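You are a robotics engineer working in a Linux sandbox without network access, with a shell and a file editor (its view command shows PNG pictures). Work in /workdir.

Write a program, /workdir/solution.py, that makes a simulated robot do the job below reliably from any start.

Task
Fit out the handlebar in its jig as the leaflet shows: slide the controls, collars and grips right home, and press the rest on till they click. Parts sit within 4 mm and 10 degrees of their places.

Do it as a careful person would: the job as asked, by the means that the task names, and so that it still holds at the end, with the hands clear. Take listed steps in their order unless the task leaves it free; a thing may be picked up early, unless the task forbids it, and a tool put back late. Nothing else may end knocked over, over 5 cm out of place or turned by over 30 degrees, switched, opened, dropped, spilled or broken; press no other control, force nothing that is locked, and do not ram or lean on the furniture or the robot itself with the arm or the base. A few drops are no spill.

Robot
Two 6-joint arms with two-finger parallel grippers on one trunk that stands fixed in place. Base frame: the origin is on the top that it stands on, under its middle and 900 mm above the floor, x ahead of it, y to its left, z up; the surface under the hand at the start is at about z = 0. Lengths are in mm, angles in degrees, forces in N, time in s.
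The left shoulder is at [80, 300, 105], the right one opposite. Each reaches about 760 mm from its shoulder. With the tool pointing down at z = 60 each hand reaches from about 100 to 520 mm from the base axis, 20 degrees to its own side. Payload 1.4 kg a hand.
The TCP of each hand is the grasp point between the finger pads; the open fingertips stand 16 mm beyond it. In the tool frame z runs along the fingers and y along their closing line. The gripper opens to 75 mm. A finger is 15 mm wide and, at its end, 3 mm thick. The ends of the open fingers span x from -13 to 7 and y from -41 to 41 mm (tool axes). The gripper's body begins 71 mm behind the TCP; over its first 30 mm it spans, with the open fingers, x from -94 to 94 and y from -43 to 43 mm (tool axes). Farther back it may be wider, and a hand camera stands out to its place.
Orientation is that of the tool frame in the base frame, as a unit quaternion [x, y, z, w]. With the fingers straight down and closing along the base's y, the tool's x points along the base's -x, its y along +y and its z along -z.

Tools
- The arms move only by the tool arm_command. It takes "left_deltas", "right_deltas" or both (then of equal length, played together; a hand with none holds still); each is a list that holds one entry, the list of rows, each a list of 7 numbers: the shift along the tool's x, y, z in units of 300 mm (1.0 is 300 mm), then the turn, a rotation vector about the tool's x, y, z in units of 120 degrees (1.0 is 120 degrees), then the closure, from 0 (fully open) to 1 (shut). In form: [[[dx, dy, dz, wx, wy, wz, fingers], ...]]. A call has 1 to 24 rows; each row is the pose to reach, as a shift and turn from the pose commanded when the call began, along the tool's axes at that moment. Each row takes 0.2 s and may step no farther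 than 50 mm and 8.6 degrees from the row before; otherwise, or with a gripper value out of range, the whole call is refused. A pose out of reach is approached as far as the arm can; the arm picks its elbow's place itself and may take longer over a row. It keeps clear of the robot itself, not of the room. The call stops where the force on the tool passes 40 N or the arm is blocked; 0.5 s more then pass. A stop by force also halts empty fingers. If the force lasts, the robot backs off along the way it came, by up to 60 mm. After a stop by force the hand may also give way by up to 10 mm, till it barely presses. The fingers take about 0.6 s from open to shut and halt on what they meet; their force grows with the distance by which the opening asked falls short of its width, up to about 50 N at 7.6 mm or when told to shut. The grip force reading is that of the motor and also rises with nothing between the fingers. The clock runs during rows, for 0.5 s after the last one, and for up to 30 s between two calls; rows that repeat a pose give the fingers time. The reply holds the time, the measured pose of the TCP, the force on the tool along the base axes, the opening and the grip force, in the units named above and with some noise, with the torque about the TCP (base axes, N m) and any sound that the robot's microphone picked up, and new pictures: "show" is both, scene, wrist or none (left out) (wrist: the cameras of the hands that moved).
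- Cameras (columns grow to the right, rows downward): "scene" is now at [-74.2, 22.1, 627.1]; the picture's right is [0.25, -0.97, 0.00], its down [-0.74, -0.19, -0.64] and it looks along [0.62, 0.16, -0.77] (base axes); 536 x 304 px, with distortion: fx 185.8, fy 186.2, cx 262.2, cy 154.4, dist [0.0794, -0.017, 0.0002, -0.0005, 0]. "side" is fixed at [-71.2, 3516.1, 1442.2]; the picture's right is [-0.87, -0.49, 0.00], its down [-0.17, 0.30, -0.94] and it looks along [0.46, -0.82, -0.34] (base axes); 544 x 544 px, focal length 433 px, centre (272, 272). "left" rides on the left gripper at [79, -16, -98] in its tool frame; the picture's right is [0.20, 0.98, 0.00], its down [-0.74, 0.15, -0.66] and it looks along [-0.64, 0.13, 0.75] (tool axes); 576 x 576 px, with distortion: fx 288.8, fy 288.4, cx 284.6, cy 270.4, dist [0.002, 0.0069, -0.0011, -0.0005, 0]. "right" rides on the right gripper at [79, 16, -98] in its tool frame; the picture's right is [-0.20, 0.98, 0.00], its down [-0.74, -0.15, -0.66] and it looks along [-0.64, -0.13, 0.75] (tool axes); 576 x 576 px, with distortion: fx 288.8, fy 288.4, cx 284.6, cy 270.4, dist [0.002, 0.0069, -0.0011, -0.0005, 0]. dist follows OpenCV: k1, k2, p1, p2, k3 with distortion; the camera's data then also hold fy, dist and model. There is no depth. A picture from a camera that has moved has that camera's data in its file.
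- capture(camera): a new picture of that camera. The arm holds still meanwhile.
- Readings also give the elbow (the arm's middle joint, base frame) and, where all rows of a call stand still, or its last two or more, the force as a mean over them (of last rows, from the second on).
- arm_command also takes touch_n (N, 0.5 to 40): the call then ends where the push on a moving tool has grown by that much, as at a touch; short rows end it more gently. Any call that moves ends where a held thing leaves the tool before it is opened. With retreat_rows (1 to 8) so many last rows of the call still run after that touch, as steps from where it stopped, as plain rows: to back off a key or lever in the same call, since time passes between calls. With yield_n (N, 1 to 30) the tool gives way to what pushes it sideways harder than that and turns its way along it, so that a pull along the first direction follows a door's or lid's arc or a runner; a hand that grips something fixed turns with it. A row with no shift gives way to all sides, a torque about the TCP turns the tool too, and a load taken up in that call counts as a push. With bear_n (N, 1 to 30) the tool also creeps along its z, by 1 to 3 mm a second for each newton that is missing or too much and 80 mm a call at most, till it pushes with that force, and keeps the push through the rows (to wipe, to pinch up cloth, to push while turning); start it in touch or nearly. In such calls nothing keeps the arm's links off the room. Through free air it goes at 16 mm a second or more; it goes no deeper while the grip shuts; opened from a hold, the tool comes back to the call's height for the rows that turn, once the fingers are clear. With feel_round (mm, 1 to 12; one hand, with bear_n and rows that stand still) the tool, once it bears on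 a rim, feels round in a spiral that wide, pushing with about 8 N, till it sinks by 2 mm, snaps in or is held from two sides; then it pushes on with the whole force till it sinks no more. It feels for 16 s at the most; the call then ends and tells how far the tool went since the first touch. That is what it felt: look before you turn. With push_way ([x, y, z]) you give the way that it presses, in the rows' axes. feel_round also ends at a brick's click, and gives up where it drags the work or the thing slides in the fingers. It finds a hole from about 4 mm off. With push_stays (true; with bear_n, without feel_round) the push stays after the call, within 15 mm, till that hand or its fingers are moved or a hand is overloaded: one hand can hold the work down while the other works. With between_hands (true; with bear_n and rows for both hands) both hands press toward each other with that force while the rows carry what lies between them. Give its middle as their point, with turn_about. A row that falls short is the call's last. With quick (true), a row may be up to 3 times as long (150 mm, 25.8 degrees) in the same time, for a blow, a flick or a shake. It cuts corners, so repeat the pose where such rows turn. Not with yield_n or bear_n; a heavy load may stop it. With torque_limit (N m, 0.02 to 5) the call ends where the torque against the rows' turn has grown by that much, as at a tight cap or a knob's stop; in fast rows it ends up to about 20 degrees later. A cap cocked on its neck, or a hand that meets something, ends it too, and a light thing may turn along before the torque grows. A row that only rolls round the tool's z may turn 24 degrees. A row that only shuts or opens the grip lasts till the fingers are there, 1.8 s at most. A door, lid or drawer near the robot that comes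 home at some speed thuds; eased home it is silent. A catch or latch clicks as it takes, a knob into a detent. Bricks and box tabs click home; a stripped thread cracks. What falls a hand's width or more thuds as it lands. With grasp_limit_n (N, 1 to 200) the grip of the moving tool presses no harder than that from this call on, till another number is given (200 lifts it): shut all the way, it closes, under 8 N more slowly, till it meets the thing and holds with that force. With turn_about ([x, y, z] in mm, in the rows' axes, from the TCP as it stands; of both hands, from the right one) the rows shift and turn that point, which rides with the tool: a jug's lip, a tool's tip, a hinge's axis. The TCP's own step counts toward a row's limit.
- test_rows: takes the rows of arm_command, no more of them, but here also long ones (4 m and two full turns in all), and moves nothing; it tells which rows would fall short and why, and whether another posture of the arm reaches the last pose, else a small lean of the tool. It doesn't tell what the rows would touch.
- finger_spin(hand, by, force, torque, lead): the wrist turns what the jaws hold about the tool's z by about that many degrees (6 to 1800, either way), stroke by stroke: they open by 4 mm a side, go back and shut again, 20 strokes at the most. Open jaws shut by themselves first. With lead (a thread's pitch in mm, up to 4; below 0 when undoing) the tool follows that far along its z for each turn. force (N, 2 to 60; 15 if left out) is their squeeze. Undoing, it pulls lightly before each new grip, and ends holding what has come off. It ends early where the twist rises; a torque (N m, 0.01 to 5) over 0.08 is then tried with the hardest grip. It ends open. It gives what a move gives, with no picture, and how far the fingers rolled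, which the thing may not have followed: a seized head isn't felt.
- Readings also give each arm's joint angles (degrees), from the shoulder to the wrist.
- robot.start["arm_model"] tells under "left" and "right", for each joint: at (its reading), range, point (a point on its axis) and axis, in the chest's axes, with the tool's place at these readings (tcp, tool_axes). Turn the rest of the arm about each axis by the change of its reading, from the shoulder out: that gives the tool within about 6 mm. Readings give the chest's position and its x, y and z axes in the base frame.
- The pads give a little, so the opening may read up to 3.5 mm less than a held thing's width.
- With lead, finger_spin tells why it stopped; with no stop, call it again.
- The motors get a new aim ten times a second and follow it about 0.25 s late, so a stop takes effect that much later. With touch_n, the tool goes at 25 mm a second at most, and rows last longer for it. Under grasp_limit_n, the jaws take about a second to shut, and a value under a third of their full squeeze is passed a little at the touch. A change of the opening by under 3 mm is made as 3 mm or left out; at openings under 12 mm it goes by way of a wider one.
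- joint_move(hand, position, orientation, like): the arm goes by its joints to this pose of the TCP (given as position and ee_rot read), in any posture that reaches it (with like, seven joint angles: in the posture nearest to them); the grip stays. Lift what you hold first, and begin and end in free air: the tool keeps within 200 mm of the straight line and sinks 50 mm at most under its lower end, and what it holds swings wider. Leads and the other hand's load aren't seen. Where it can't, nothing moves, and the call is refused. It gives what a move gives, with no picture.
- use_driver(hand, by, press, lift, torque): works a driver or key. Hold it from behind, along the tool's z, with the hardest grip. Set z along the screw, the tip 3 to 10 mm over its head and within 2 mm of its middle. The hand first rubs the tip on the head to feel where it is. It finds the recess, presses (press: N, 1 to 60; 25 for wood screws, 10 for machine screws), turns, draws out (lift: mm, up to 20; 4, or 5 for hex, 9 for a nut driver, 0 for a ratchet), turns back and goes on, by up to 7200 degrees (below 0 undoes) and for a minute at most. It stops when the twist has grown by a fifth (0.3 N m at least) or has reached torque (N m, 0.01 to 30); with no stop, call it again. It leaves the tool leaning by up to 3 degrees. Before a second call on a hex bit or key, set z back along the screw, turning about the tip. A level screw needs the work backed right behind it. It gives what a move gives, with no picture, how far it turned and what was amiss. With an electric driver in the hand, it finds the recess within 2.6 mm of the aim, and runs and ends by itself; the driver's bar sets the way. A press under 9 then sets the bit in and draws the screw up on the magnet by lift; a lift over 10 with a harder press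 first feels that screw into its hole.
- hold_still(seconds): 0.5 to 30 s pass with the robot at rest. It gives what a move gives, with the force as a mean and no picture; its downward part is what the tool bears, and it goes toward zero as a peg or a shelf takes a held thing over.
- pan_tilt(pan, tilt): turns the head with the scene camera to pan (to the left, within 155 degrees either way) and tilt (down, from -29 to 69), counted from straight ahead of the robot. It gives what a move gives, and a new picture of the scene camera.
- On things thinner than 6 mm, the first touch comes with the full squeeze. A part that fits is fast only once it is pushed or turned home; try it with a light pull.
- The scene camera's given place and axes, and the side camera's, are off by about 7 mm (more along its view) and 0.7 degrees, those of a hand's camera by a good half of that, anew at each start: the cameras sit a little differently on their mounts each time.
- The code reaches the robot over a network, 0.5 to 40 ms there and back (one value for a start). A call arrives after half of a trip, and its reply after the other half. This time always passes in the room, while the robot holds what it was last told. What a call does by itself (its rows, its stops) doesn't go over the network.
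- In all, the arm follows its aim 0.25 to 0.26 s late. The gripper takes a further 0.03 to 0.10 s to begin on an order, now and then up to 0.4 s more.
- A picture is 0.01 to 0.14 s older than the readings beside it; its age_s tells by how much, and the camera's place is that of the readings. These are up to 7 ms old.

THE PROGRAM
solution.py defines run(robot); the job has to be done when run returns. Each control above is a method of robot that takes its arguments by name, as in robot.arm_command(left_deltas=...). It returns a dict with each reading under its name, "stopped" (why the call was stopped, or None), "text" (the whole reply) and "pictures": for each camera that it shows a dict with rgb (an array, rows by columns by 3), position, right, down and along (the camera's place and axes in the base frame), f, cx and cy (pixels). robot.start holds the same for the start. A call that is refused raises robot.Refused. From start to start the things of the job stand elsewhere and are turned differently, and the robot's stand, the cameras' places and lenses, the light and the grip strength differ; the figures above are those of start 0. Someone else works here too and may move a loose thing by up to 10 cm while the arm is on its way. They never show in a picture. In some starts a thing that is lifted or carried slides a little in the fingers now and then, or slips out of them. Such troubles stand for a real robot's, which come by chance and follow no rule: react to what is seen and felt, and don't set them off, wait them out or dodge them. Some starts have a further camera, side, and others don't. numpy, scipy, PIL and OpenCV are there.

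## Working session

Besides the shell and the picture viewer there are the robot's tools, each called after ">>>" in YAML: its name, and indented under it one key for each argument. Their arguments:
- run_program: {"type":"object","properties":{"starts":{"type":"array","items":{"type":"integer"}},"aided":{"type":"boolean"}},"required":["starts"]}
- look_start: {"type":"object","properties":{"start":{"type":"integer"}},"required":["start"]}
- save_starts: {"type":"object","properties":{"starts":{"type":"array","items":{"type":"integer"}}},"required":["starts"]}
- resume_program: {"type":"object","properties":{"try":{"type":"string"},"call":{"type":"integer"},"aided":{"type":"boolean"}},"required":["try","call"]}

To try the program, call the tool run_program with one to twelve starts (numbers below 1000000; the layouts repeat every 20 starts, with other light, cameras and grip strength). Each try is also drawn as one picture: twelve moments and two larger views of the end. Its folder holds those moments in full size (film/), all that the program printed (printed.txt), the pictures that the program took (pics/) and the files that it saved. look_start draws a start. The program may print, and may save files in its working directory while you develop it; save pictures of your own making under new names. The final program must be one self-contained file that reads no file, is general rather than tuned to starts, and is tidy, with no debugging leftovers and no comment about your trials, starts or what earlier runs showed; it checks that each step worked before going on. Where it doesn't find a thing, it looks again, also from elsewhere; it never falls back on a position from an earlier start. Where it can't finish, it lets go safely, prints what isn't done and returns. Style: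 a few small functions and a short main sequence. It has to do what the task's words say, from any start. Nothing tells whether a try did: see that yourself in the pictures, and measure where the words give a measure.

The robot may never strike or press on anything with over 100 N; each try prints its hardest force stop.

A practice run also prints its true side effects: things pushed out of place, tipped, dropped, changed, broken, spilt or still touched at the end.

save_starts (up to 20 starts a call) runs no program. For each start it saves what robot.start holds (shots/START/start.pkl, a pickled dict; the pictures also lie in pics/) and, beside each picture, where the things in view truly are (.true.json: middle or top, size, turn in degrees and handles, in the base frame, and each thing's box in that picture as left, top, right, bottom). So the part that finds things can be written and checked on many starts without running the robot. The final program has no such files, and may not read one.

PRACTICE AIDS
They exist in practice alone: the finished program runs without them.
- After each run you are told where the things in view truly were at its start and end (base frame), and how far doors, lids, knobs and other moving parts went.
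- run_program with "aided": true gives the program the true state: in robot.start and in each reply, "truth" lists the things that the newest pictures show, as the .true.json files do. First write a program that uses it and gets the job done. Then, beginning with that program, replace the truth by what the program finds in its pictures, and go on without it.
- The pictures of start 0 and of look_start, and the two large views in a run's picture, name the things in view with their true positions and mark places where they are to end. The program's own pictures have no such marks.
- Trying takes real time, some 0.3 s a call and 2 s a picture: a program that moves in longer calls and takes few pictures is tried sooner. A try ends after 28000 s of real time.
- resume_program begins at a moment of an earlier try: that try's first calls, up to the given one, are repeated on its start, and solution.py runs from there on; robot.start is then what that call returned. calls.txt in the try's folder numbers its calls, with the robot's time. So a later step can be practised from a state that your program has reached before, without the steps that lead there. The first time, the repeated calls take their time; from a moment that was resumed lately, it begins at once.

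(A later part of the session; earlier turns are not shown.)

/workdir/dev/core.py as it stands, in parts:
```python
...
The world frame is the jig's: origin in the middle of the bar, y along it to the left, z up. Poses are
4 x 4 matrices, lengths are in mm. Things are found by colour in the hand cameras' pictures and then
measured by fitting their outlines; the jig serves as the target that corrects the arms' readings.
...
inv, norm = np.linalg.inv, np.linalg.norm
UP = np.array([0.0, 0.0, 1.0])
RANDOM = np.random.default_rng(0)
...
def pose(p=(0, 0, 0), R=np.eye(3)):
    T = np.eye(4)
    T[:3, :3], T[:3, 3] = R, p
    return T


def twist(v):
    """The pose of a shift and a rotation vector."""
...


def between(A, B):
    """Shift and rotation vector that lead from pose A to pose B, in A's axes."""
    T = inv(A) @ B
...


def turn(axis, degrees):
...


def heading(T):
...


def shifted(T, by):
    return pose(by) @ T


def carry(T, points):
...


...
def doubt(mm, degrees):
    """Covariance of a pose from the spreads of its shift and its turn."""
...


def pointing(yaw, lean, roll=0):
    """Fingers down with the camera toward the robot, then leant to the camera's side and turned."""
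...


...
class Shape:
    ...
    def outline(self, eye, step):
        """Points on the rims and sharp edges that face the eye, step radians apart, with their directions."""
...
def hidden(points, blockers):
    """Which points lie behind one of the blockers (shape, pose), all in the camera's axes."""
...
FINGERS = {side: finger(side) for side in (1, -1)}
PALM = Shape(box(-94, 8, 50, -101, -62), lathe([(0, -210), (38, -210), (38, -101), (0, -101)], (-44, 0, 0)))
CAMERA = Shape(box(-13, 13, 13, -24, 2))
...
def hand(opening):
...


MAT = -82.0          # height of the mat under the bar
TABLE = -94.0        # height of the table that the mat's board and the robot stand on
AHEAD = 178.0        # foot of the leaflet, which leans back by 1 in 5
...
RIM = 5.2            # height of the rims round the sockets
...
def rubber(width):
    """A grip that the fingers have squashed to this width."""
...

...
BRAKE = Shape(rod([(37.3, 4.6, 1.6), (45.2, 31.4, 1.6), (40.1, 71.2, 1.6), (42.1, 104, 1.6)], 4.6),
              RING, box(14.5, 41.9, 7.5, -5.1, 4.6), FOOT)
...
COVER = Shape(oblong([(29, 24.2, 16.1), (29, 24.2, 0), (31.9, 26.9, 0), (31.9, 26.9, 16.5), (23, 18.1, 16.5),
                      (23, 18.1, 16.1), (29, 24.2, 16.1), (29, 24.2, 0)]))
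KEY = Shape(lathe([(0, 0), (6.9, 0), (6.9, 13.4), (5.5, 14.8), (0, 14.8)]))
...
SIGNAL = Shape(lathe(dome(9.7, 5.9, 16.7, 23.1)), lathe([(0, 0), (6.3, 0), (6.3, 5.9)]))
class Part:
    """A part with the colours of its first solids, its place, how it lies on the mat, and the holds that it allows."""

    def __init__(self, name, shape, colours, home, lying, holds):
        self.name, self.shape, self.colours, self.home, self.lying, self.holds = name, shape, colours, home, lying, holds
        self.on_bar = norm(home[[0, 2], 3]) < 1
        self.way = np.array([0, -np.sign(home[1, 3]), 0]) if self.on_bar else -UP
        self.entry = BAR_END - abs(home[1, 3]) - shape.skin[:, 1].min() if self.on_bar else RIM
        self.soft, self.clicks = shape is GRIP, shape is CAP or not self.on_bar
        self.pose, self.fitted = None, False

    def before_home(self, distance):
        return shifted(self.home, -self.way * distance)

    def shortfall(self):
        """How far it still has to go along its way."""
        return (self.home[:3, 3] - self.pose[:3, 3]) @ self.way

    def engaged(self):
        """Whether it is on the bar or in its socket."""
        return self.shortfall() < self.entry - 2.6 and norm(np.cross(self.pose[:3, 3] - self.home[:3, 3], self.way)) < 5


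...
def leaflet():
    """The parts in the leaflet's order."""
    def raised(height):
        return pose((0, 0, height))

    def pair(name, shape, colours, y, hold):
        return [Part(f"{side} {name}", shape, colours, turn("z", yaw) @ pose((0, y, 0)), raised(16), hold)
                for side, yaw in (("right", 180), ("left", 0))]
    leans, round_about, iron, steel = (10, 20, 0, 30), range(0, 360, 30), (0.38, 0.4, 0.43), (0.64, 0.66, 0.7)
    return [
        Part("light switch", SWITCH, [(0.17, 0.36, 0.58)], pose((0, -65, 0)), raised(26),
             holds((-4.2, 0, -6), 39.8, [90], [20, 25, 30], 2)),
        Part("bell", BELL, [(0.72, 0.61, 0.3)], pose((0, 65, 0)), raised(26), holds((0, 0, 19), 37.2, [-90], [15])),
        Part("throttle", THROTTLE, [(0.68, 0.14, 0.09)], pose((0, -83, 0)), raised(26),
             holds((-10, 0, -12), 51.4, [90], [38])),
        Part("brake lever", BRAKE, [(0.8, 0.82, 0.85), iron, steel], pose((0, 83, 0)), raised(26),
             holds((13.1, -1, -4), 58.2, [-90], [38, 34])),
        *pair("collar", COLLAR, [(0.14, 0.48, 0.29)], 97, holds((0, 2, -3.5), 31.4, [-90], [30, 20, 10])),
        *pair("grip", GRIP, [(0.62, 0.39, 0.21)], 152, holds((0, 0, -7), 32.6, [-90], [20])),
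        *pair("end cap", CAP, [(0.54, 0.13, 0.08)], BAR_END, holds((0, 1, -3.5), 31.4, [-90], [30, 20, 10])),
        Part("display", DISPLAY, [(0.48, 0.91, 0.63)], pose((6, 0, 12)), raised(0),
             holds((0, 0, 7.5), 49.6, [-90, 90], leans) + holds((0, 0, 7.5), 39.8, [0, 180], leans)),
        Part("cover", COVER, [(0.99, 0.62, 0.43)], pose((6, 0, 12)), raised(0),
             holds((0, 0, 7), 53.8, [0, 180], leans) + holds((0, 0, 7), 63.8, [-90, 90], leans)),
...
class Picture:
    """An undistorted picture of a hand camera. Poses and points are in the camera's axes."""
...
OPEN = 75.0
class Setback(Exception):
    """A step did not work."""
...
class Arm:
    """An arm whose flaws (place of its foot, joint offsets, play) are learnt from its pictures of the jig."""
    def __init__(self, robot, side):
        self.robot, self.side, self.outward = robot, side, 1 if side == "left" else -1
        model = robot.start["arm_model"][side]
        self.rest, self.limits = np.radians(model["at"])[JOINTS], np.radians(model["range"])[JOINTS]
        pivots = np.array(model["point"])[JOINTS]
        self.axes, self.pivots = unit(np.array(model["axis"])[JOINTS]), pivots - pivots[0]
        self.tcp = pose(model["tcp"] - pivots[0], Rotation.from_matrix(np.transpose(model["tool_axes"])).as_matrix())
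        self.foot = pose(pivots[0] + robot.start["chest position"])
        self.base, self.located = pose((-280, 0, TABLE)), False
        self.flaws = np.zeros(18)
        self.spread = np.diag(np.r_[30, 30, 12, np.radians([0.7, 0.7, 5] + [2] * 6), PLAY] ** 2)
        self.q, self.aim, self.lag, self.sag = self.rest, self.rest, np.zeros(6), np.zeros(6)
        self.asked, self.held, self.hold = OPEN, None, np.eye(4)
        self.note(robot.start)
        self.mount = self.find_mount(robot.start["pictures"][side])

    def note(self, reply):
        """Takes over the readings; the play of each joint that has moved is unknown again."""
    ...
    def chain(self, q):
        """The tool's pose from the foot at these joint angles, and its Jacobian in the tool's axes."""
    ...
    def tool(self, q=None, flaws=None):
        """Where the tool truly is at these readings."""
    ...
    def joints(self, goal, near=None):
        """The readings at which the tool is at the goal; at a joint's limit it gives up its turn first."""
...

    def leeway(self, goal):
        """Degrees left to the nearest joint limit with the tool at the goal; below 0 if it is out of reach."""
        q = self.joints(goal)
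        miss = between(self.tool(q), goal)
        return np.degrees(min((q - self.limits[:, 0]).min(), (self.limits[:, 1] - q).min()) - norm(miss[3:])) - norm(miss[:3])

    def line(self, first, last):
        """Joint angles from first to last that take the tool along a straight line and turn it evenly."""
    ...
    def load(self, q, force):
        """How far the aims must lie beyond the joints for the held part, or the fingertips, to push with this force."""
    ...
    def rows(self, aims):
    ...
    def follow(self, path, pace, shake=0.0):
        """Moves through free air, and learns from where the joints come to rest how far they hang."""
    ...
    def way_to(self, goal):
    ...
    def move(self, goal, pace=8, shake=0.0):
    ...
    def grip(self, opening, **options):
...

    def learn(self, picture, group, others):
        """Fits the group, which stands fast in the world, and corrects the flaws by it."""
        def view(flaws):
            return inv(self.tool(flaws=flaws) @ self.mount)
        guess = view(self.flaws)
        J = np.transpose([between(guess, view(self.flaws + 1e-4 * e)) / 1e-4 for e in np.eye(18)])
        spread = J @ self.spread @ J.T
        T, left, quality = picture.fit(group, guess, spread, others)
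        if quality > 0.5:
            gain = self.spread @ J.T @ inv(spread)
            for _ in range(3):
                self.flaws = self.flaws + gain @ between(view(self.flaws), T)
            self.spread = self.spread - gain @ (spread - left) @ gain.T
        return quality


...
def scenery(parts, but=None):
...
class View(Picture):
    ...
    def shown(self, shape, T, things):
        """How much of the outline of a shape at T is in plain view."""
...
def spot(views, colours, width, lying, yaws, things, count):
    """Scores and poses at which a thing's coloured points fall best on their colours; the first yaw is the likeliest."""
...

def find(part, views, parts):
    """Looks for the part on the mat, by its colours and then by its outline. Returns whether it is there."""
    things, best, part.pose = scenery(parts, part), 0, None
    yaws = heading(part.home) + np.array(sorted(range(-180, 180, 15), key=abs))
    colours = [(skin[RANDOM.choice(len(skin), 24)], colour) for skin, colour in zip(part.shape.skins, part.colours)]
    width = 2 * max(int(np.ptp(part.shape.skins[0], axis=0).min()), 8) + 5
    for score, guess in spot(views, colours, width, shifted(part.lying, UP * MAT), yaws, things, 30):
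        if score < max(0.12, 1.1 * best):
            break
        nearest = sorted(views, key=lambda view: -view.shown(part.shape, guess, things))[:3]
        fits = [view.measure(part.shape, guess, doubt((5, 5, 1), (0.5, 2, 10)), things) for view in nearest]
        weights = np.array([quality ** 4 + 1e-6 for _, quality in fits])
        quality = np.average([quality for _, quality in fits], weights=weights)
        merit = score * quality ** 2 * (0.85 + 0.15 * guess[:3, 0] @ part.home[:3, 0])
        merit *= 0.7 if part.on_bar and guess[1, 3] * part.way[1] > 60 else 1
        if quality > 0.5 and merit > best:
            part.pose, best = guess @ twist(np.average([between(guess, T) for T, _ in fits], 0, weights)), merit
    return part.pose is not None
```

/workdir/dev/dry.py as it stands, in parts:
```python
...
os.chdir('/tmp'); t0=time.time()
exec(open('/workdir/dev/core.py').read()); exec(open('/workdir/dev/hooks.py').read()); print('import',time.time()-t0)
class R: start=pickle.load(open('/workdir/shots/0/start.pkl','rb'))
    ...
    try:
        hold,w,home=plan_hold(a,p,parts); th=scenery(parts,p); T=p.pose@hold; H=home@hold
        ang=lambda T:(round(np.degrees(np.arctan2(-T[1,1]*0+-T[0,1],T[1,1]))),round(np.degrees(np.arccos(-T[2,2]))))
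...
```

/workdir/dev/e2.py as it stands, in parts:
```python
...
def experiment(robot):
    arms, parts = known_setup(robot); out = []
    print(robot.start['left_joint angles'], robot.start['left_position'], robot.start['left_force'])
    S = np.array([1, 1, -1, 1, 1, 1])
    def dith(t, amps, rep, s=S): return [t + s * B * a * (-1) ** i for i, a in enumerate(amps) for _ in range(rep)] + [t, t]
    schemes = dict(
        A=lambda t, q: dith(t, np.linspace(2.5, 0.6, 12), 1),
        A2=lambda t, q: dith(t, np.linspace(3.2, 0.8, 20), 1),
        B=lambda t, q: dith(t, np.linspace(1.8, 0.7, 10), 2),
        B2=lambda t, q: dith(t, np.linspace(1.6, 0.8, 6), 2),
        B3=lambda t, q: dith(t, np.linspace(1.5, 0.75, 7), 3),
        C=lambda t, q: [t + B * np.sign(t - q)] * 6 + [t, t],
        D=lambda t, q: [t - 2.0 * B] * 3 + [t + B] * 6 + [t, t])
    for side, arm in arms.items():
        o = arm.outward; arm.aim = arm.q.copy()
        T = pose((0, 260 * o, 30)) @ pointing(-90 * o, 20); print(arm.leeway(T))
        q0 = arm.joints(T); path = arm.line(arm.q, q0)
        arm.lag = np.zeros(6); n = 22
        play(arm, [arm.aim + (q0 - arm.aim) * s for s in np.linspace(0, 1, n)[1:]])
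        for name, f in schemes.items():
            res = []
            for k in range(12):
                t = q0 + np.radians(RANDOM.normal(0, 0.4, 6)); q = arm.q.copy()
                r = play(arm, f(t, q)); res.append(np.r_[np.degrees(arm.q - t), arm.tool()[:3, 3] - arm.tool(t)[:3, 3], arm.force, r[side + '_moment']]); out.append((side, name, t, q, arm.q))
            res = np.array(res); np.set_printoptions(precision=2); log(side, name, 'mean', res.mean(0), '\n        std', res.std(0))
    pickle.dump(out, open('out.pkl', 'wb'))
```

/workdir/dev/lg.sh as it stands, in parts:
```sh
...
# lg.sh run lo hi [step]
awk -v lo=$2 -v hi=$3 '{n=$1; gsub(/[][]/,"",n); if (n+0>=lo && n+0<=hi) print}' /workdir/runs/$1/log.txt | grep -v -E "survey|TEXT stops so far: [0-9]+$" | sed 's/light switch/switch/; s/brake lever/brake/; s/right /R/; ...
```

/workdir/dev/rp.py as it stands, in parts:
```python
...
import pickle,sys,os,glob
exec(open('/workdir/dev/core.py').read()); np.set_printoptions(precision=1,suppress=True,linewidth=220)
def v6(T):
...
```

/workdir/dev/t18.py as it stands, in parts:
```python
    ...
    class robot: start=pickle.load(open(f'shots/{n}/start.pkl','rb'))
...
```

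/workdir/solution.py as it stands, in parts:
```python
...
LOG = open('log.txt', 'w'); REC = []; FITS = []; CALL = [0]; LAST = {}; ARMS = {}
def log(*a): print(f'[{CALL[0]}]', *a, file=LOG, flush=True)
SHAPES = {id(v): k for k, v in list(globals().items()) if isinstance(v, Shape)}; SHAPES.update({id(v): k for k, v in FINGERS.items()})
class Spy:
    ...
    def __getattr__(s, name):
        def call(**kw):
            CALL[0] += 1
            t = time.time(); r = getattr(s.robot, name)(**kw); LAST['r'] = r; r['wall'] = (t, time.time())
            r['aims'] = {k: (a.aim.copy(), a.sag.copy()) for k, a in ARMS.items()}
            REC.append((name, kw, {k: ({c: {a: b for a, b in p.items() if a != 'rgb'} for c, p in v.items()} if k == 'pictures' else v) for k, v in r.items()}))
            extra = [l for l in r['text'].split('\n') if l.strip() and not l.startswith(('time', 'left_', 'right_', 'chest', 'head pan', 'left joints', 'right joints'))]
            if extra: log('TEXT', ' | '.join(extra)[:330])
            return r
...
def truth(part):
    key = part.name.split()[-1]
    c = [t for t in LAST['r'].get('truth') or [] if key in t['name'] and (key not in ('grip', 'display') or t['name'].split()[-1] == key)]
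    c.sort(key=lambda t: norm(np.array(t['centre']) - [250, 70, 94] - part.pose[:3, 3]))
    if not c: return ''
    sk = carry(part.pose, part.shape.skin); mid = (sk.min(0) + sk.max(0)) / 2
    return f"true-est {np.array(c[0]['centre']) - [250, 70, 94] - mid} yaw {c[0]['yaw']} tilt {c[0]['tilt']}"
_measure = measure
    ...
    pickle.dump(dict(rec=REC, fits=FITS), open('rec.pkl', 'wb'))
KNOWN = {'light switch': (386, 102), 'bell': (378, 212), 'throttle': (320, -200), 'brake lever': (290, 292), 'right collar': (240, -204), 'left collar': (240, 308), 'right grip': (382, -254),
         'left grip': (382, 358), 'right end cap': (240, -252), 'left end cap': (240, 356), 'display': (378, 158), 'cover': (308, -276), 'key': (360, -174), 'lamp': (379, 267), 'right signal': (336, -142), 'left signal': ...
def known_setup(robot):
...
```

```bash
cd /workdir
python - <<'EOF'
p='src/e_looking.py'; s=open(p).read()
a=s.index("def find(part")
s=s[:a]+'''def find(part, views, parts, turned):
    """Looks for the part on the mat, by its colours and then by its outline. Returns whether it is there."""
    things, best, part.pose = scenery(parts, part), 0, None
    yaws = heading(part.home) + turned + np.array(sorted(range(-90, 91, 15), key=abs))
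    colours = [(skin[RANDOM.choice(len(skin), 24)], colour) for skin, colour in zip(part.shape.skins, part.colours)]
    width = 2 * max(int(np.ptp(part.shape.skins[0], axis=0).min()), 8) + 5
    for score, guess in spot(views, colours, width, part.lying, yaws, things, 30):
        if score < max(0.12, 1.1 * best):
            break
        nearest = sorted(views, key=lambda view: -view.shown(part.shape, guess, things))[:3]
        fits = [view.measure(part.shape, guess, part.unsure(5, 10), things) for view in nearest]
        weights = np.array([quality ** 4 + 1e-6 for _, quality in fits])
        quality = np.average([quality for _, quality in fits], weights=weights)
        merit = score * quality ** 2 * (0.3 if part.on_bar and guess[1, 3] * part.way[1] > 60 else 1)
        if quality > 0.5 and merit > best:
            part.pose, best = guess @ twist(np.average([between(guess, T) for T, _ in fits], 0, weights)), merit
    return part.pose is not None


def see_jig(arm, view, parts):
    """Corrects the arm's flaws by the view, if it shows enough of the jig."""
    jig, *others = scenery(parts)
    if view.shown(*jig, others) > 120 and arm.learn(view, [jig], view.blockers(others), 0) < 0.5:
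        arm.learn(view, [jig], view.blockers(others), 1)
    view.camera = arm.tool() @ arm.mount


def see_held(arm, view, parts):
    """Corrects the hold on the part in the hand, in which it may have slid."""
    part = arm.held
    if arm.opening < arm.width - 8:
        arm.held = None
        raise Setback(f"the {part.name} slipped out of the fingers")
    shape, guess = rubber(arm.opening) if part.soft else part.shape, arm.tool() @ arm.hold
    near, far = (view.measure(shape, guess, spread, scenery(parts, part)) for spread in (doubt(1.2, 1.5), doubt(5, 8)))
    T, quality = far if far[1] > near[1] + 0.1 else near
    part.pose = T if quality > 0.45 else guess
    arm.hold = inv(arm.tool()) @ part.pose


def look(arm, parts):
    """Takes a view and learns from it where the hand and the part in it are."""
    view = View(arm)
    if arm.held:
        arm.held.pose = arm.tool() @ arm.hold
    see_jig(arm, view, parts)
    if arm.held:
        see_held(arm, view, parts)
    return view


def see_part(arm, part, guess, spread, parts):
    """Takes a view and measures a part that is not in the hand. Returns whether it is near the guess."""
    T, quality = look(arm, parts).measure(part.shape, guess, spread, scenery(parts, part))
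    if quality > 0.45:
        part.pose = T
    return quality > 0.45
'''
open(p,'w').write(s)

p='src/d_arm.py'; s=open(p).read()
s=s.replace('''    def learn(self, picture, group, others):
        """Fits the group, which stands fast in the world, and corrects the flaws by it."""''','''    def learn(self, picture, group, others, moved):
        """Fits the group, which stands in the world but may have moved a little, and corrects the flaws by it."""''')
s=s.replace('''        spread = J @ self.spread @ J.T
        T, left''','''        before = self.spread + moved * np.pad(doubt(5, 0.8), (0, 12))
        spread = J @ before @ J.T
        T, left''')
s=s.replace("gain = self.spread @ J.T @ inv(spread)","gain = before @ J.T @ inv(spread)")
s=s.replace("self.spread = self.spread - gain","self.spread = before - gain")
s=s.replace("self.asked, self.held, self.hold = OPEN, None, np.eye(4)","self.asked, self.held, self.hold, self.width = OPEN, None, np.eye(4), 0")
s=s.replace('''    def leeway(self, goal):
        """Degrees left to the nearest joint limit with the tool at the goal; below 0 if it is out of reach."""
        q = self.joints(goal)
        miss = between(self.tool(q), goal)
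        return np.degrees(min((q - self.limits[:, 0]).min(), (self.limits[:, 1] - q).min()) - norm(miss[3:])) - norm(miss[:3])
''','''    def leeway(self, goal, force=np.zeros(3)):
        """Degrees left to the nearest joint limit with the tool pushing at the goal; below 0 if it is out of reach."""
        q = self.joints(goal)
        miss, aims = between(self.tool(q), goal), np.array([q, q + self.load(q, force)])
        return np.degrees(np.min([aims - self.limits[:, 0], self.limits[:, 1] - aims]) - norm(miss[3:])) - norm(miss[:3])
''')
open(p,'w').write(s)

p='src/b_things.py'; s=open(p).read()
s=s.replace('''    def __init__(self, name, shape, colours, home, lying, holds):
        self.name, self.shape, self.colours, self.home, self.lying, self.holds = name, shape, colours, home, lying, holds
''','''    def __init__(self, name, shape, colours, home, height, holds):
        self.name, self.shape, self.colours, self.home, self.holds = name, shape, colours, home, holds
        self.lying = pose((0, 0, MAT + height))
''')
s=s.replace('''        self.soft, self.clicks''','''        along = self.way @ home[:3, :3]
        self.nose = along * (shape.skin @ along).max()
        self.soft, self.clicks''')
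s=s.replace('''    def before_home(self, distance):''','''    def unsure(self, mm, degrees):
        """Covariance of its pose on the mat; the brake lever's weight tips it in its cradle."""
        return doubt((mm, mm, 1), (0.7, 5 if self.shape is BRAKE else 0.7, degrees))

    def levelled(self):
        return pose((*self.pose[:2, 3], 0)) @ turn("z", heading(self.pose)) @ self.lying

    def before_home(self, distance):''')
s=s.replace('''    def raised(height):
        return pose((0, 0, height))

''','')
import re
s=re.sub(r'raised\((\d+)\)',r'\1',s)
s=s.replace("with the colours of its first solids, its place, how it lies on the mat,","with the colours of its first solids, its place, its height over the mat,")
open(p,'w').write(s)
EOF
cat > src/f_job.py <<'EOF'


# ---------------------------------------------------------------- moving among the things

LOOKOUTS = [(-25, 170, 81, -75, 30), (-30, 100, 111, -10, 22), (-20, 230, 96, 0, 20)]


def station(arm, x, y, z, yaw, lean):
    """A pose of the tool; y and yaw count toward the arm's own side."""
    return pose((x, y * arm.outward, z)) @ pointing(yaw * arm.outward, lean)


def obstacles(parts, but):
    return cKDTree(np.concatenate([carry(T, shape.skin) for shape, T in scenery(parts, but)]))


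def clearances(arm, tools, opening, tree):
    """For each tool pose the least gap, up to 20 mm, between the hand with what it holds and anything else."""
    solids = hand(opening) + [(CAMERA, arm.mount)] + ([(arm.held.shape, arm.hold)] if arm.held else [])
    points = np.concatenate([carry(T, shape.skin[::7 if shape is PALM else 2]) for shape, T in solids])
    points = np.array([carry(T, points) for T in tools])
    height = points[..., 2] - MAT
    gaps = tree.query(points, distance_upper_bound=20)[0], height, AHEAD + height / 5 - points[..., 0]
    return np.min(gaps, axis=(0, 2)).clip(max=20)


def travel(arm, goal, parts):
    """Takes the tool to the goal by the first way that is clear: direct, or up, over and down."""
    def over(q, height, ahead):
        T = arm.tool(q)
        return arm.joints(pose((min(T[0, 3], ahead), T[1, 3], max(T[2, 3], height)), T[:3, :3]), q)
    end, tree, ways = arm.joints(goal), obstacles(parts, arm.held), []
    for height, ahead in [(height, x) for height in (MAT, -20, 20, 50, 80, 110) for x in (AHEAD, 70)]:
        stops = [arm.q, over(arm.q, height, ahead), over(end, height, ahead), end]
        path = np.concatenate([arm.line(first, last) for first, last in zip(stops, stops[1:])])
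        tools = np.array([arm.tool(q) for q in path])
        gaps = clearances(arm, tools, max(arm.opening, arm.asked), tree)
        wanted = np.min([gaps[i] + norm(tools[:, :3, 3] - tools[i, :3, 3], axis=1) / 4 for i in (0, -1)], 0).clip(max=18)
        ways.append((np.maximum(wanted - 1 - gaps, 0).sum(), gaps, path))
        if ways[-1][0] == 0:
            break
    _, gaps, path = min(ways, key=lambda way: way[0])
    if gaps.min() < min(gaps[0], gaps[-1], 8) - 3:
        raise Setback("there is no clear way for the hand")
    arm.follow(path, np.where(gaps < 17, 12, 30))


def park(arm, parts):
    goal = arm.base @ station(arm, 230, 340, 180, -20, 20)
    if norm(between(arm.tool(), goal)[:3]) > 30:
        travel(arm, goal, parts)


# ---------------------------------------------------------------- finding everything

def locate(arm):
    """Looks for the jig from high up, from one place after another. Returns the view that shows it."""
    arm.move(arm.base @ station(arm, 230, 300, 190, 0, 20), pace=25)
    for y in (50, 170, -40, 290):
        arm.move(arm.base @ station(arm, 215, y, 205, -20, 25), pace=30)
        view = View(arm)
        find_jig(arm, view)
        if arm.located:
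            see_jig(arm, view, [])
            return view
    raise Setback("the jig is not to be seen")


def tour(arm, parts, aside):
    views = [] if arm.located else [locate(arm)]
    for x, y, *rest in LOOKOUTS:
        travel(arm, station(arm, x + aside, y + aside, *rest), parts)
        views.append(look(arm, parts))
    park(arm, parts)
    return views


def survey(arms, parts):
    """Finds the parts whose places aren't known, the coloured ones first; for any that is missing it looks again."""
    views = []
    for aside in (0, 35):
        views += [view for arm in arms for view in tour(arm, parts, aside)]
        for part in sorted(parts, key=lambda part: np.ptp(part.colours[0]) < 0.1):
            if part.pose is None and not find(part, views, parts, 0) and aside:
                find(part, views, parts, 180)
        if all(part.pose is not None for part in parts):
            return


# ---------------------------------------------------------------- picking

def plan_hold(arm, part, parts):
    """The hold, its width and the part's final pose that leave the most room at both ends, and a view of the part."""
    def room(T, away, opening, force):
        leeway = min(arm.leeway(T, force), arm.leeway(shifted(T, away))) - 2
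        return min(leeway, clearances(arm, [T, shifted(T, away)], opening, tree).min()) if leeway > 0 else 0
    tree, plans = obstacles(parts, part), []
    for rank, (hold, width) in enumerate(part.holds):
        eye = inv(shifted(part.pose @ hold, UP * 15) @ arm.mount)
        blockers = [(shape, eye @ T) for shape, T in scenery(parts, part)]
        first = min(room(part.pose @ hold, UP * 30, width + 12, np.zeros(3)), 7)
        first *= 1 - hidden(carry(eye @ part.pose, part.shape.skin[::5]), blockers).mean()
        for spin in range(0, 360, 30) if part.shape in (KEY, SIGNAL) and first > 0 else [0]:
            home = part.home @ turn("z", spin)
            second = min(room(home @ hold, -part.way * (part.entry + 15), width + 6, part.way * 30 * part.clicks), 5)
            if first > 0 and second > 0:
                plans.append((np.log(first * second) - rank / len(part.holds) / 2, hold, width, home))
    if not plans:
        raise Setback(f"there is no room to take the {part.name}")
    return max(plans, key=lambda plan: plan[0])[1:]


def pick(arm, part, parts):
    hold, arm.width, part.home = plan_hold(arm, part, parts)
    arm.asked = min(arm.width + 12, OPEN)
    travel(arm, shifted(part.pose @ hold, UP * 30), parts)
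    for height, mm, degrees in ((14, 7, 10), (0, 3, 4), (0, 2, 3), (0, 2, 3)):
        if not see_part(arm, part, part.levelled(), part.unsure(mm, degrees), parts):
            raise Setback(f"the {part.name} is not where it was")
        if norm(between(arm.tool(), part.pose @ hold)[:3]) < 1.5:
            break
        arm.move(shifted(part.pose @ hold, UP * height), pace=6)
    arm.grip(0, grasp_limit_n=7 if part.soft else 200)
    if abs(arm.opening - arm.width + 1.5) > 4:
        raise Setback(f"the fingers missed the {part.name}")
    arm.held, arm.hold = part, inv(arm.tool()) @ part.pose
    arm.hold[1, 3] = inv(hold)[1, 3]
    arm.move(shifted(arm.tool(), UP * 30))
    look(arm, parts)


# ---------------------------------------------------------------- fitting

def align(arm, target, parts):
    """Brings the held part to the target in free air, by eye."""
    part = arm.held
    for attempt in range(4):
        arm.move(target @ inv(arm.hold), pace=6, shake=1.5 * (attempt > 0))
        look(arm, parts)
        miss = carry(part.pose, part.nose) - carry(target, part.nose)
        if norm(np.cross(miss, part.way)) < 0.9 and norm(between(part.pose, target)[3:]) < 0.035:
            return


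def pushing(arm, target, force, shake=0.0, pace=6):
    """The course that takes the held part toward the target, pushing with this force."""
    return {arm: arm.course(arm.way_to(target @ inv(arm.hold)), pace, force, shake)}


def thread(arm, part, parts):
    """Gets the held part over the bar's end."""
    for x, z in ((0, 0), (0, 0), (0, 1.5), (0, -1.5), (1.5, 0), (-1.5, 0)):
        align(arm, shifted(part.before_home(part.entry + 5), (x, 0, z)), parts)
        play(pushing(arm, shifted(part.before_home(max(part.entry - 6, 1)), (x, 0, z)), 2 * part.way, shake=1.6), wait=2)
        look(arm, parts)
        if part.engaged():
            return
    raise Setback(f"the {part.name} does not go on the bar")


def slide(arm, part, parts):
    """Slides the held part along the bar till it is home."""
    force = 2
    while force < 13:
        left = part.shortfall()
        goal = max(left - (14 if left > part.entry - 12 else 60), 0)
        force = force if goal else max(force, 5)
        play(pushing(arm, part.before_home(goal), force * part.way, shake=1.5 * (force > 2), pace=8), wait=2)
        look(arm, parts)
        if not goal and part.shortfall() < 1.8:
            return
        if not goal or part.shortfall() > (left + goal) / 2:
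            force += 2.5
    if part.shortfall() > 3.5:
        raise Setback(f"the {part.name} sticks on the bar")


def press(arms):
    """Presses the parts in these hands home, harder and harder till each has clicked."""
    clicks = 0
    for force in range(6, 61, 6):
        courses = {}
        for arm in arms:
            courses |= pushing(arm, arm.held.home, force * arm.held.way, pace=4)
        clicks += play(courses, wait=1)["heard"].count("snap")
        if clicks >= len(arms):
            return
    raise Setback(f"the {arms[0].held.name} does not click")


def ease(arms):
    """Takes the strain off the arms but for a light push, so that they stay put when the fingers open."""
    courses = {}
    for arm in arms:
        courses |= pushing(arm, arm.held.home, 2 * arm.held.way)
    play(courses, wait=1)
    play({arm: arm.course([arm.q], 6, 2 * arm.held.way, shake=1.2) for arm in arms}, wait=1)


def let_go(arm, parts):
    """Opens the fingers, draws back, and looks whether the part stays in its place."""
    part, arm.held = arm.held, None
    arm.grip(arm.width + 7)
    arm.move(shifted(arm.tool(), UP * 25 - arm.tool()[:3, 2] * 15))
    seen = see_part(arm, part, part.home, doubt(2, 4), parts)
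    part.fitted = seen and norm(between(part.home, part.pose)[:3]) < 4
EOF
cat > dev/hooks.py <<'EOF'


# ================= dev hooks
import pickle, time, traceback
np.set_printoptions(precision=1, suppress=True, linewidth=220)
LOG = open('log.txt', 'w'); REC = []; FITS = []; CALL = [0]; LAST = {'r': {}}; ARMS = {}; TRUTH = {}
def log(*a): print(f'[{CALL[0]}]', *a, file=LOG, flush=True)
SHAPES = {id(v): k for k, v in list(globals().items()) if isinstance(v, Shape)}; SHAPES.update({id(v): k for k, v in FINGERS.items()})
class Spy:
    def __init__(s, robot): s.robot, s.start, s.Refused = robot, robot.start, robot.Refused
    def __getattr__(s, name):
        def call(**kw):
            CALL[0] += 1
            t = time.time(); r = getattr(s.robot, name)(**kw); LAST['r'] = r; r['wall'] = (t, time.time())
            r['aims'] = {k: (a.aim.copy(), a.sag.copy()) for k, a in ARMS.items()}
            REC.append((name, kw, {k: ({c: {a: b for a, b in p.items() if a != 'rgb'} for c, p in v.items()} if k == 'pictures' else v) for k, v in r.items()}))
            extra = [l for l in r['text'].split('\n') if l.strip() and not l.startswith(('time', 'left_', 'right_', 'chest', 'head pan', 'left joints', 'right joints', 'stops so far'))]
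            if extra: log('TEXT', ' | '.join(extra)[:330], 'F', r['left_force'], r['right_force'])
            if CALL[0] % 100 == 0: dump()
            return r
        return call
_init = Arm.__init__
def init(s, robot, side): _init(s, robot, side); ARMS[side] = s
Arm.__init__ = init
_fit = Picture.fit
def fit_(s, group, guess, spread, others):
    out = _fit(s, group, guess, spread, others); nm = lambda g: [(SHAPES.get(id(a), 'GRIP'), T) for a, T in g]
    if not LAST.get('finding'): FITS.append(dict(call=CALL[0], group=nm(group), guess=guess, spread=spread, others=nm(others), out=out))
    return out
Picture.fit = fit_
def v6(T):
    v = between(np.eye(4), T); return np.r_[v[:3], np.degrees(v[3:])]
def truth(part):
    key = part.name.split()[-1]
    c = [t for t in LAST['r'].get('truth') or [] if key in t['name'] and (key not in ('grip', 'display') or t['name'].split()[-1] == key)]
    c.sort(key=lambda t: norm(np.array(t['centre']) - [250, 70, 94] - part.pose[:3, 3]))
    if not c: return ''
    sk = carry(part.pose, part.shape.skin); mid = (sk.min(0) + sk.max(0)) / 2
    return f"true-est {np.array(c[0]['centre']) - [250, 70, 94] - mid} yaw {c[0]['yaw']} tilt {c[0]['tilt']}"
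def tell(arm, part, tag):
    qs = ' '.join(('j' if f['group'][0][0] == 'JIG' else '') + '%d' % (100 * f['out'][2]) for f in FITS[-5:] if f['call'] == CALL[0])
    rel = np.r_[part.pose[:3, 3] - part.home[:3, 3], v6(pose(R=part.pose[:3, :3] @ part.home[:3, :3].T))[3:]]
    log(f"{tag} {part.name} q {qs} rel", rel, 'tcp', carry(inv(part.pose), arm.tool()[:3, 3]), 'f', arm.force, 'op', arm.opening, truth(part))
def wrap(name, after=None, before=None):
    f = globals()[name]
    def g(*a, **k):
        if before: before(*a, **k)
        try: out = f(*a, **k)
        except Setback as e: log('SETBACK in', name, e); raise
        if after: after(out, *a, **k)
        return out
    globals()[name] = g
wrap('see_held', lambda out, arm, *a: tell(arm, arm.held, 'held'))
wrap('see_part', lambda out, arm, part, *a: tell(arm, part, 'seen' if out else 'UNSEEN'))
def found(out, part, *a):
    LAST['finding'] = False
    if not out: return log('MISSING', part.name)
    e = min((part.pose[:2, 3] - np.subtract(v, (250, 70)) for k, v in KNOWN.items() if k == part.name or 'signal' in k and 'signal' in part.name), key=norm)
    log('found', part.name, e, round((heading(part.pose) - heading(part.home) + 180) % 360 - 180))
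wrap('find', found, lambda *a: LAST.update(finding=True))
wrap('plan_hold', lambda out, arm, part, parts: log('PLAN', part.name, arm.side, 't', LAST['r'].get('time'), 'lean', round(np.degrees(np.arccos(-out[0][2, 2]))), 'yaw', [round(np.degrees(np.arctan2(-T[0, 1], T[1, 1]))) for T in (part.pose @ out[0], out[2] @ out[0])], out[1]))
for _n in ('pick', 'thread', 'slide', 'press', 'let_go', 'insert', 'recover', 'survey', 'park'):
    if _n in globals(): wrap(_n, None, None if _n == 'park' else lambda *a, _n=_n: log('>>', _n))
def dump():
    pickle.dump(dict(rec=REC, fits=FITS), open('rec.pkl', 'wb'))
KNOWN = {'light switch': (386, 102), 'bell': (378, 212), 'throttle': (320, -200), 'brake lever': (290, 292), 'right collar': (240, -204), 'left collar': (240, 308), 'right grip': (382, -254),
         'left grip': (382, 358), 'right end cap': (240, -252), 'left end cap': (240, 356), 'display': (378, 158), 'cover': (308, -276), 'key': (360, -174), 'lamp': (379, 267), 'right signal': (336, -142), 'left signal': (388, -142)}
main = globals().get('run')
def run(robot):
    t0 = time.process_time()
    try: experiment(Spy(robot))
    except Exception: log(traceback.format_exc()); print(traceback.format_exc()[-600:])
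    log('END cpu', time.process_time() - t0, 'time', LAST['r'].get('time')); dump()
def which(robot): return int(round(robot.start['left_position'][2] * 10 + robot.start['right_position'][2] * 10))
EOF
cat > dev/sim.py <<'EOF'
# offline kinematic stand-in: perfect arm, no pictures; checks planning only.  usage: sim.py exp [start]
import pickle,time,sys,os
os.chdir('/tmp')
exec(open('/workdir/dev/core.py').read())
class R:
    start=pickle.load(open('/workdir/shots/%s/start.pkl'%(sys.argv[2] if len(sys.argv)>2 else 0),'rb')); Refused=Exception
    def arm_command(**k): return dict(R.start,heard='snap',stopped=None)
_course=Arm.course; ROWS=[0]
def course(s,path,pace,force=np.zeros(3),shake=0):
    c=_course(s,path,pace,force,shake); s.next=np.array(path[-1]); P=[s.chain(a)[0] for a in [s.aim,*c]]; ROWS[0]+=len(c)+5
    st=np.array([between(A,B) for A,B in zip(P,P[1:])]); assert norm(st[:,:3],axis=1).max()<50 and norm(st[:,3:],axis=1).max()<0.15,st
    m=np.degrees(np.minimum(c-s.limits[:,0],s.limits[:,1]-c).min(0))
    if m.min()<0.1: print('   AT LIMIT',m,force)
    if norm(force)==30: print('   30N load deg',np.degrees(s.load(s.next,force)),'margin',m)
    if np.ndim(pace) and VERB: print('   travel',s.side,len(c),'rows top',max(s.tool(q)[2,3] for q in path).round(),'to',s.tool(s.next)[:3,3],round(s.leeway(s.tool(s.next))))
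    s.f=norm(force); return c
Arm.course=course; VERB='-v' in sys.argv
def play(courses,wait=0,**o):
    for a,c in courses.items(): a.aim=c[-1]; a.q=getattr(a,'next',a.q); a.opening=a.asked or a.width-1.5
    return dict(stopped=None,heard='snap snap'*int(getattr(a,'f',0)>=30))
class View:
    def __init__(s,arm): ROWS[0]+=4
    def measure(s,shape,guess,*a): return guess,1
def see_jig(*a): pass
def find_jig(arm,view): arm.base=pose((-250,-70,TABLE)); arm.located=True
def find(p,*a): p.pose=pose(np.r_[np.subtract(KNOWN[p.name],(250,70)),0],p.home[:3,:3])@p.lying; return True
exec(open('/workdir/dev/hooks.py').read()); exec(open(f'/workdir/dev/{sys.argv[1]}.py').read())
def log(*a):
    if a[0] in('PLAN','SETBACK in') or 'WAY' in str(a[0]): print('t%.0f'%(ROWS[0]*0.2),*a)
t0=time.time(); experiment(R); print('sim s',ROWS[0]*0.2,'cpu',time.time()-t0)
EOF
cat > dev/e5.py <<'EOF'
def slant(part, corner):
    foot = part.shape.skin[part.shape.skin[:, 2] < part.nose[2] + 0.1]
    half, round_ = abs(foot[:, :2]).max(0), part.shape in (KEY, SIGNAL)
    slope = np.minimum(1.5 / half, 0.12) * corner
    nose = carry(part.home, part.nose)
    return pose(nose) @ twist((0, 0, 0, -slope[1], slope[0], 0)) @ pose(-nose) @ part.home, np.r_[corner, 0] * (0.75 if round_ else 1) * (-1 if part.shape is COVER else 1)
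def by_tilt(arm, part, parts, k):
    plans = [slant(part, np.array(c)) for c in ((1, 1), (1, -1), (-1, 1), (-1, -1))]
    tree = obstacles(parts, part)
    plans.sort(key=lambda p: -min(arm.leeway(shifted(p[0], UP * 11) @ inv(arm.hold)) - 2, clearances(arm, [shifted(p[0], UP * 18) @ inv(arm.hold)], arm.opening, tree)[0]))
    T, d = plans[k % 2]; log('corner', d)
    align(arm, shifted(T, UP * (RIM + 6) - 2 * d), parts)
    play(pushing(arm, shifted(T, UP * (RIM - 1) - 2 * d), -UP * 1, pace=3), wait=1)
    play(pushing(arm, shifted(T, UP * (RIM - 1) + 1.5 * d), -UP * 2 + 1.5 * d, shake=1.5, pace=3), wait=1)
    look(arm, parts)
    play(pushing(arm, shifted(part.before_home(1.5), d), -UP * 4 + d, shake=1.6, pace=2), wait=2)
    look(arm, parts)
def by_eye(arm, part, parts, k):
    align(arm, part.before_home(RIM + 4), parts)
    play(pushing(arm, part.before_home(RIM - 1), -UP * 0, pace=3), wait=1)
    play(pushing(arm, part.before_home(1.5), -UP * 1.5, shake=2.2, pace=3), wait=2)
    look(arm, parts)
def by_feel(arm, part, parts, k):
    align(arm, part.before_home(RIM + 4), parts)
    play(pushing(arm, part.before_home(RIM - 1), -UP * 0, pace=3), wait=1)
    r = arm.robot.arm_command(**{arm.side + '_deltas': [arm.rows([arm.aim] * 2)]}, bear_n=8, feel_round=4, push_way=[float(x) for x in -UP @ arm.tool()[:3, :3]])
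    LAST['snap'] = 'snap' in str(r.get('heard'))
    if 'left_force' in r and r is not robot_start(arm) and 'VERB' not in globals(): arm.note(r)
    arm.aim, arm.lag = arm.q, np.zeros(6)
    look(arm, parts)
def robot_start(arm): return arm.robot.start
def experiment(robot):
    arms, parts = [Arm(robot, side) for side in ("right", "left")], leaflet()
    survey(arms, parts); n = which(robot)
    for i, part in enumerate(parts):
        if part.on_bar and 'VERB' not in globals(): continue
        arm = arms[int(part.way[1] < 0 if part.on_bar else carry(inv(arms[0].base), part.pose[:3, 3])[1] > 0)]
        for other in arms:
            if other is not arm and not other.held: park(other, parts)
        try:
            pick(arm, part, parts)
            travel(arm, part.before_home(part.entry + 16) @ inv(arm.hold), parts); look(arm, parts)
            if part.on_bar:
                thread(arm, part, parts)
                press([arm]) if part.clicks else slide(arm, part, parts)
            else:
                LAST['snap'] = False
                for k in range(6):
                    way = (by_tilt, by_eye, by_feel)[(n + i + k // 2) % 3]
                    way(arm, part, parts, k); log('WAY', part.name, way.__name__, k, part.engaged(), '%.1f' % part.shortfall())
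                    if part.engaged(): break
                if not LAST['snap']: press([arm])
            ease([arm]); look(arm, parts); let_go(arm, parts)
        except Setback as e:
            log('SETBACK', e); print(part.name, e)
            try:
                play({arm: arm.course([arm.q], 6)}, wait=2); look(arm, parts)
                arm.grip(arm.width + 7); arm.held = None; arm.move(shifted(arm.tool(), UP * 40)); see_part(arm, part, part.pose, doubt(3, 4), parts)
            except Setback as e: log('SETBACK again', e); return
    for arm in arms: park(arm, parts)
EOF
export OMP_NUM_THREADS=1 OPENBLAS_NUM_THREADS=1; ./mk.sh e5 && python dev/sim.py e5 0 -v
```

```text
   travel right 9 rows top 111.0 to [ -25. -170.   81.] 27
   travel right 10 rows top 111.0 to [ -30. -100.  111.] 7
   travel right 5 rows top 111.0 to [ -20. -230.   96.] 10
   travel right 7 rows top 96.0 to [ -20. -410.   86.] 9
   travel left 10 rows top 111.0 to [-25. 170.  81.] 6
   travel left 11 rows top 111.0 to [-30. 100. 111.] 9
   travel left 5 rows top 111.0 to [-20. 230.  96.] 10
   travel left 3 rows top 96.0 to [-20. 270.  86.] 9
t37 PLAN light switch right t None lean 20 yaw [90, 90] 39.8
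   travel right 22 rows top 86.0 to [132.3  27.1 -16.8] 8
   travel right 19 rows top 80.0 to [  -3.7 -239.7    9.2] 24
   travel right 12 rows top 86.0 to [ -20. -410.   86.] 9
t92 PLAN bell left t None lean 15 yaw [-90, -90] 37.2
   travel left 11 rows top 86.0 to [128.  145.6   8.6] 19
   travel left 10 rows top 80.0 to [ -0.  248.2  34.6] 6
   travel left 11 rows top 86.0 to [-20. 270.  86.] 9
t143 PLAN throttle right t None lean 38 yaw [90, 90] 51.4
   travel right 12 rows top 86.0 to [  60.  -279.4  -25. ] 31
   travel right 4 rows top 1.0 to [ -10.  -244.2    1. ] 31
   travel right 12 rows top 86.0 to [ -20. -410.   86.] 9
t191 PLAN brake lever left t None lean 34 yaw [-90, -90] 58.2
   travel left 16 rows top 86.0 to [ 53.1 229.4 -16.4] 12
   travel left 14 rows top 110.0 to [ 13.1 242.2   9.6] 6
   travel left 11 rows top 86.0 to [-20. 270.  86.] 9
t240 PLAN right collar right t None lean 30 yaw [90, 90] 31.4
   travel right 11 rows top 86.0 to [ -10.  -283.5  -25.3] 29
   travel right 3 rows top 11.0 to [  -0.  -240.3   10.7] 28
   travel right 11 rows top 86.0 to [ -20. -410.   86.] 9
t286 PLAN left collar left t None lean 30 yaw [-90, -90] 31.4
   travel left 11 rows top 86.0 to [-10.  247.5 -25.3] 6
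   travel left 3 rows top 11.0 to [ -0.  240.3  10.7] 7
   travel left 11 rows top 86.0 to [-20. 270.  86.] 9
t333 PLAN right grip right t None lean 20 yaw [90, 90] 32.6
   travel right 12 rows top 86.0 to [ 132.  -328.9  -27.8] 25
   travel right 6 rows top 8.0 to [  -0.  -280.9    8.2] 22
   travel right 11 rows top 86.0 to [ -20. -410.   86.] 9
t380 PLAN left grip left t None lean 20 yaw [-90, -90] 32.6
   travel left 12 rows top 86.0 to [132.  292.9 -27.8] 13
   travel left 6 rows top 8.0 to [ -0.  280.9   8.2] 8
   travel left 11 rows top 86.0 to [-20. 270.  86.] 9
t426 PLAN right end cap right t None lean 30 yaw [90, 90] 31.4
   travel right 11 rows top 86.0 to [ -10.  -330.5  -25.3] 21
   travel right 4 rows top 11.0 to [  -0.  -241.5   10.7] 28
   30N load deg [  4.1  -0.1  -2.8 -20.8 -25.5  -0. ] margin [139.4  72.2  54.4  49.2  37.4  61.5]
   travel right 11 rows top 86.0 to [ -20. -410.   86.] 9
t476 PLAN left end cap left t None lean 10 yaw [-90, -90] 31.4
   travel left 11 rows top 86.0 to [-10.  289.2 -23.6] 14
   travel left 4 rows top 12.0 to [ -0.  236.2  12.4] 13
   30N load deg [  4.1  -0.   -0.9  -7.2 -31.2  -0. ] margin [159.3  70.4  53.3  21.   47.1  38.1]
t521 PLAN display left t None lean 30 yaw [-90, -90] 49.6
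   travel left 12 rows top 80.0 to [128.   95.5 -30.3] 35
   travel left 10 rows top 80.0 to [ 6.   7.5 54.9] 29
t545 WAY display by_eye 0 True 1.5
   30N load deg [-0.   6.   6.8 10.7  6.2  0. ] margin [130.9  85.7  55.2  23.9  71.5  74.3]
   travel left 11 rows top 86.0 to [-20. 270.  86.] 9
t571 PLAN cover right t None lean 20 yaw [0, 0] 53.8
   travel right 6 rows top 86.0 to [  53.1 -346.   -29.8] 45
   travel right 18 rows top 80.0 to [ 1.1 -0.  55.4] 7
t592 WAY cover by_feel 0 False 4.2
t596 WAY cover by_feel 1 False 4.2
t612 WAY cover by_tilt 2 True 1.5
t621 PLAN key right t None lean 20 yaw [30, 0] 13.8
   travel right 13 rows top 73.0 to [ 105.7 -246.5  -28.3] 46
   travel right 15 rows top 80.0 to [-44.9  -0.   56.9] 6
t654 WAY key by_tilt 0 True 1.5
   30N load deg [ 0.   8.1  5.7  2.7 -3.3  0. ] margin [102.6  83.5  75.    9.6  72.1  49.1]
   travel right 15 rows top 86.0 to [ -20. -410.   86.] 9
t679 PLAN lamp left t None lean 10 yaw [-90, -90] 32
   travel left 13 rows top 86.0 to [129.  199.2 -18.1] 23
   travel left 12 rows top 80.0 to [67.   2.2 50.6] 12
t704 WAY lamp by_eye 0 True 1.5
   30N load deg [-0.   7.   5.4  0.1 -1.5  0. ] margin [129.7  95.4  83.   17.1  79.2  71.7]
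   travel left 11 rows top 86.0 to [-20. 270.  86.] 9
t727 PLAN right signal right t None lean 10 yaw [30, 90] 19.4
   travel right 9 rows top 86.0 to [  84.1 -213.1  -26.6] 34
   travel right 13 rows top 50.0 to [ 66.8 -44.2  42.1] 6
t748 WAY right signal by_feel 0 False 4.2
t752 WAY right signal by_feel 1 False 4.2
t768 WAY right signal by_tilt 2 True 1.5
t777 PLAN left signal right t None lean 20 yaw [90, 90] 19.4
   travel right 8 rows top 61.0 to [ 138.  -216.9  -27.3] 30
   travel right 16 rows top 80.0 to [66.8 37.1 41.4] 8
t811 WAY left signal by_tilt 0 True 1.5
   30N load deg [-0.  10.   6.1  6.6  1.8  0. ] margin [116.   65.7  50.4   9.   79.5  87. ]
   travel right 17 rows top 86.0 to [ -20. -410.   86.] 9
sim s 838.0 cpu 27.47609519958496
```

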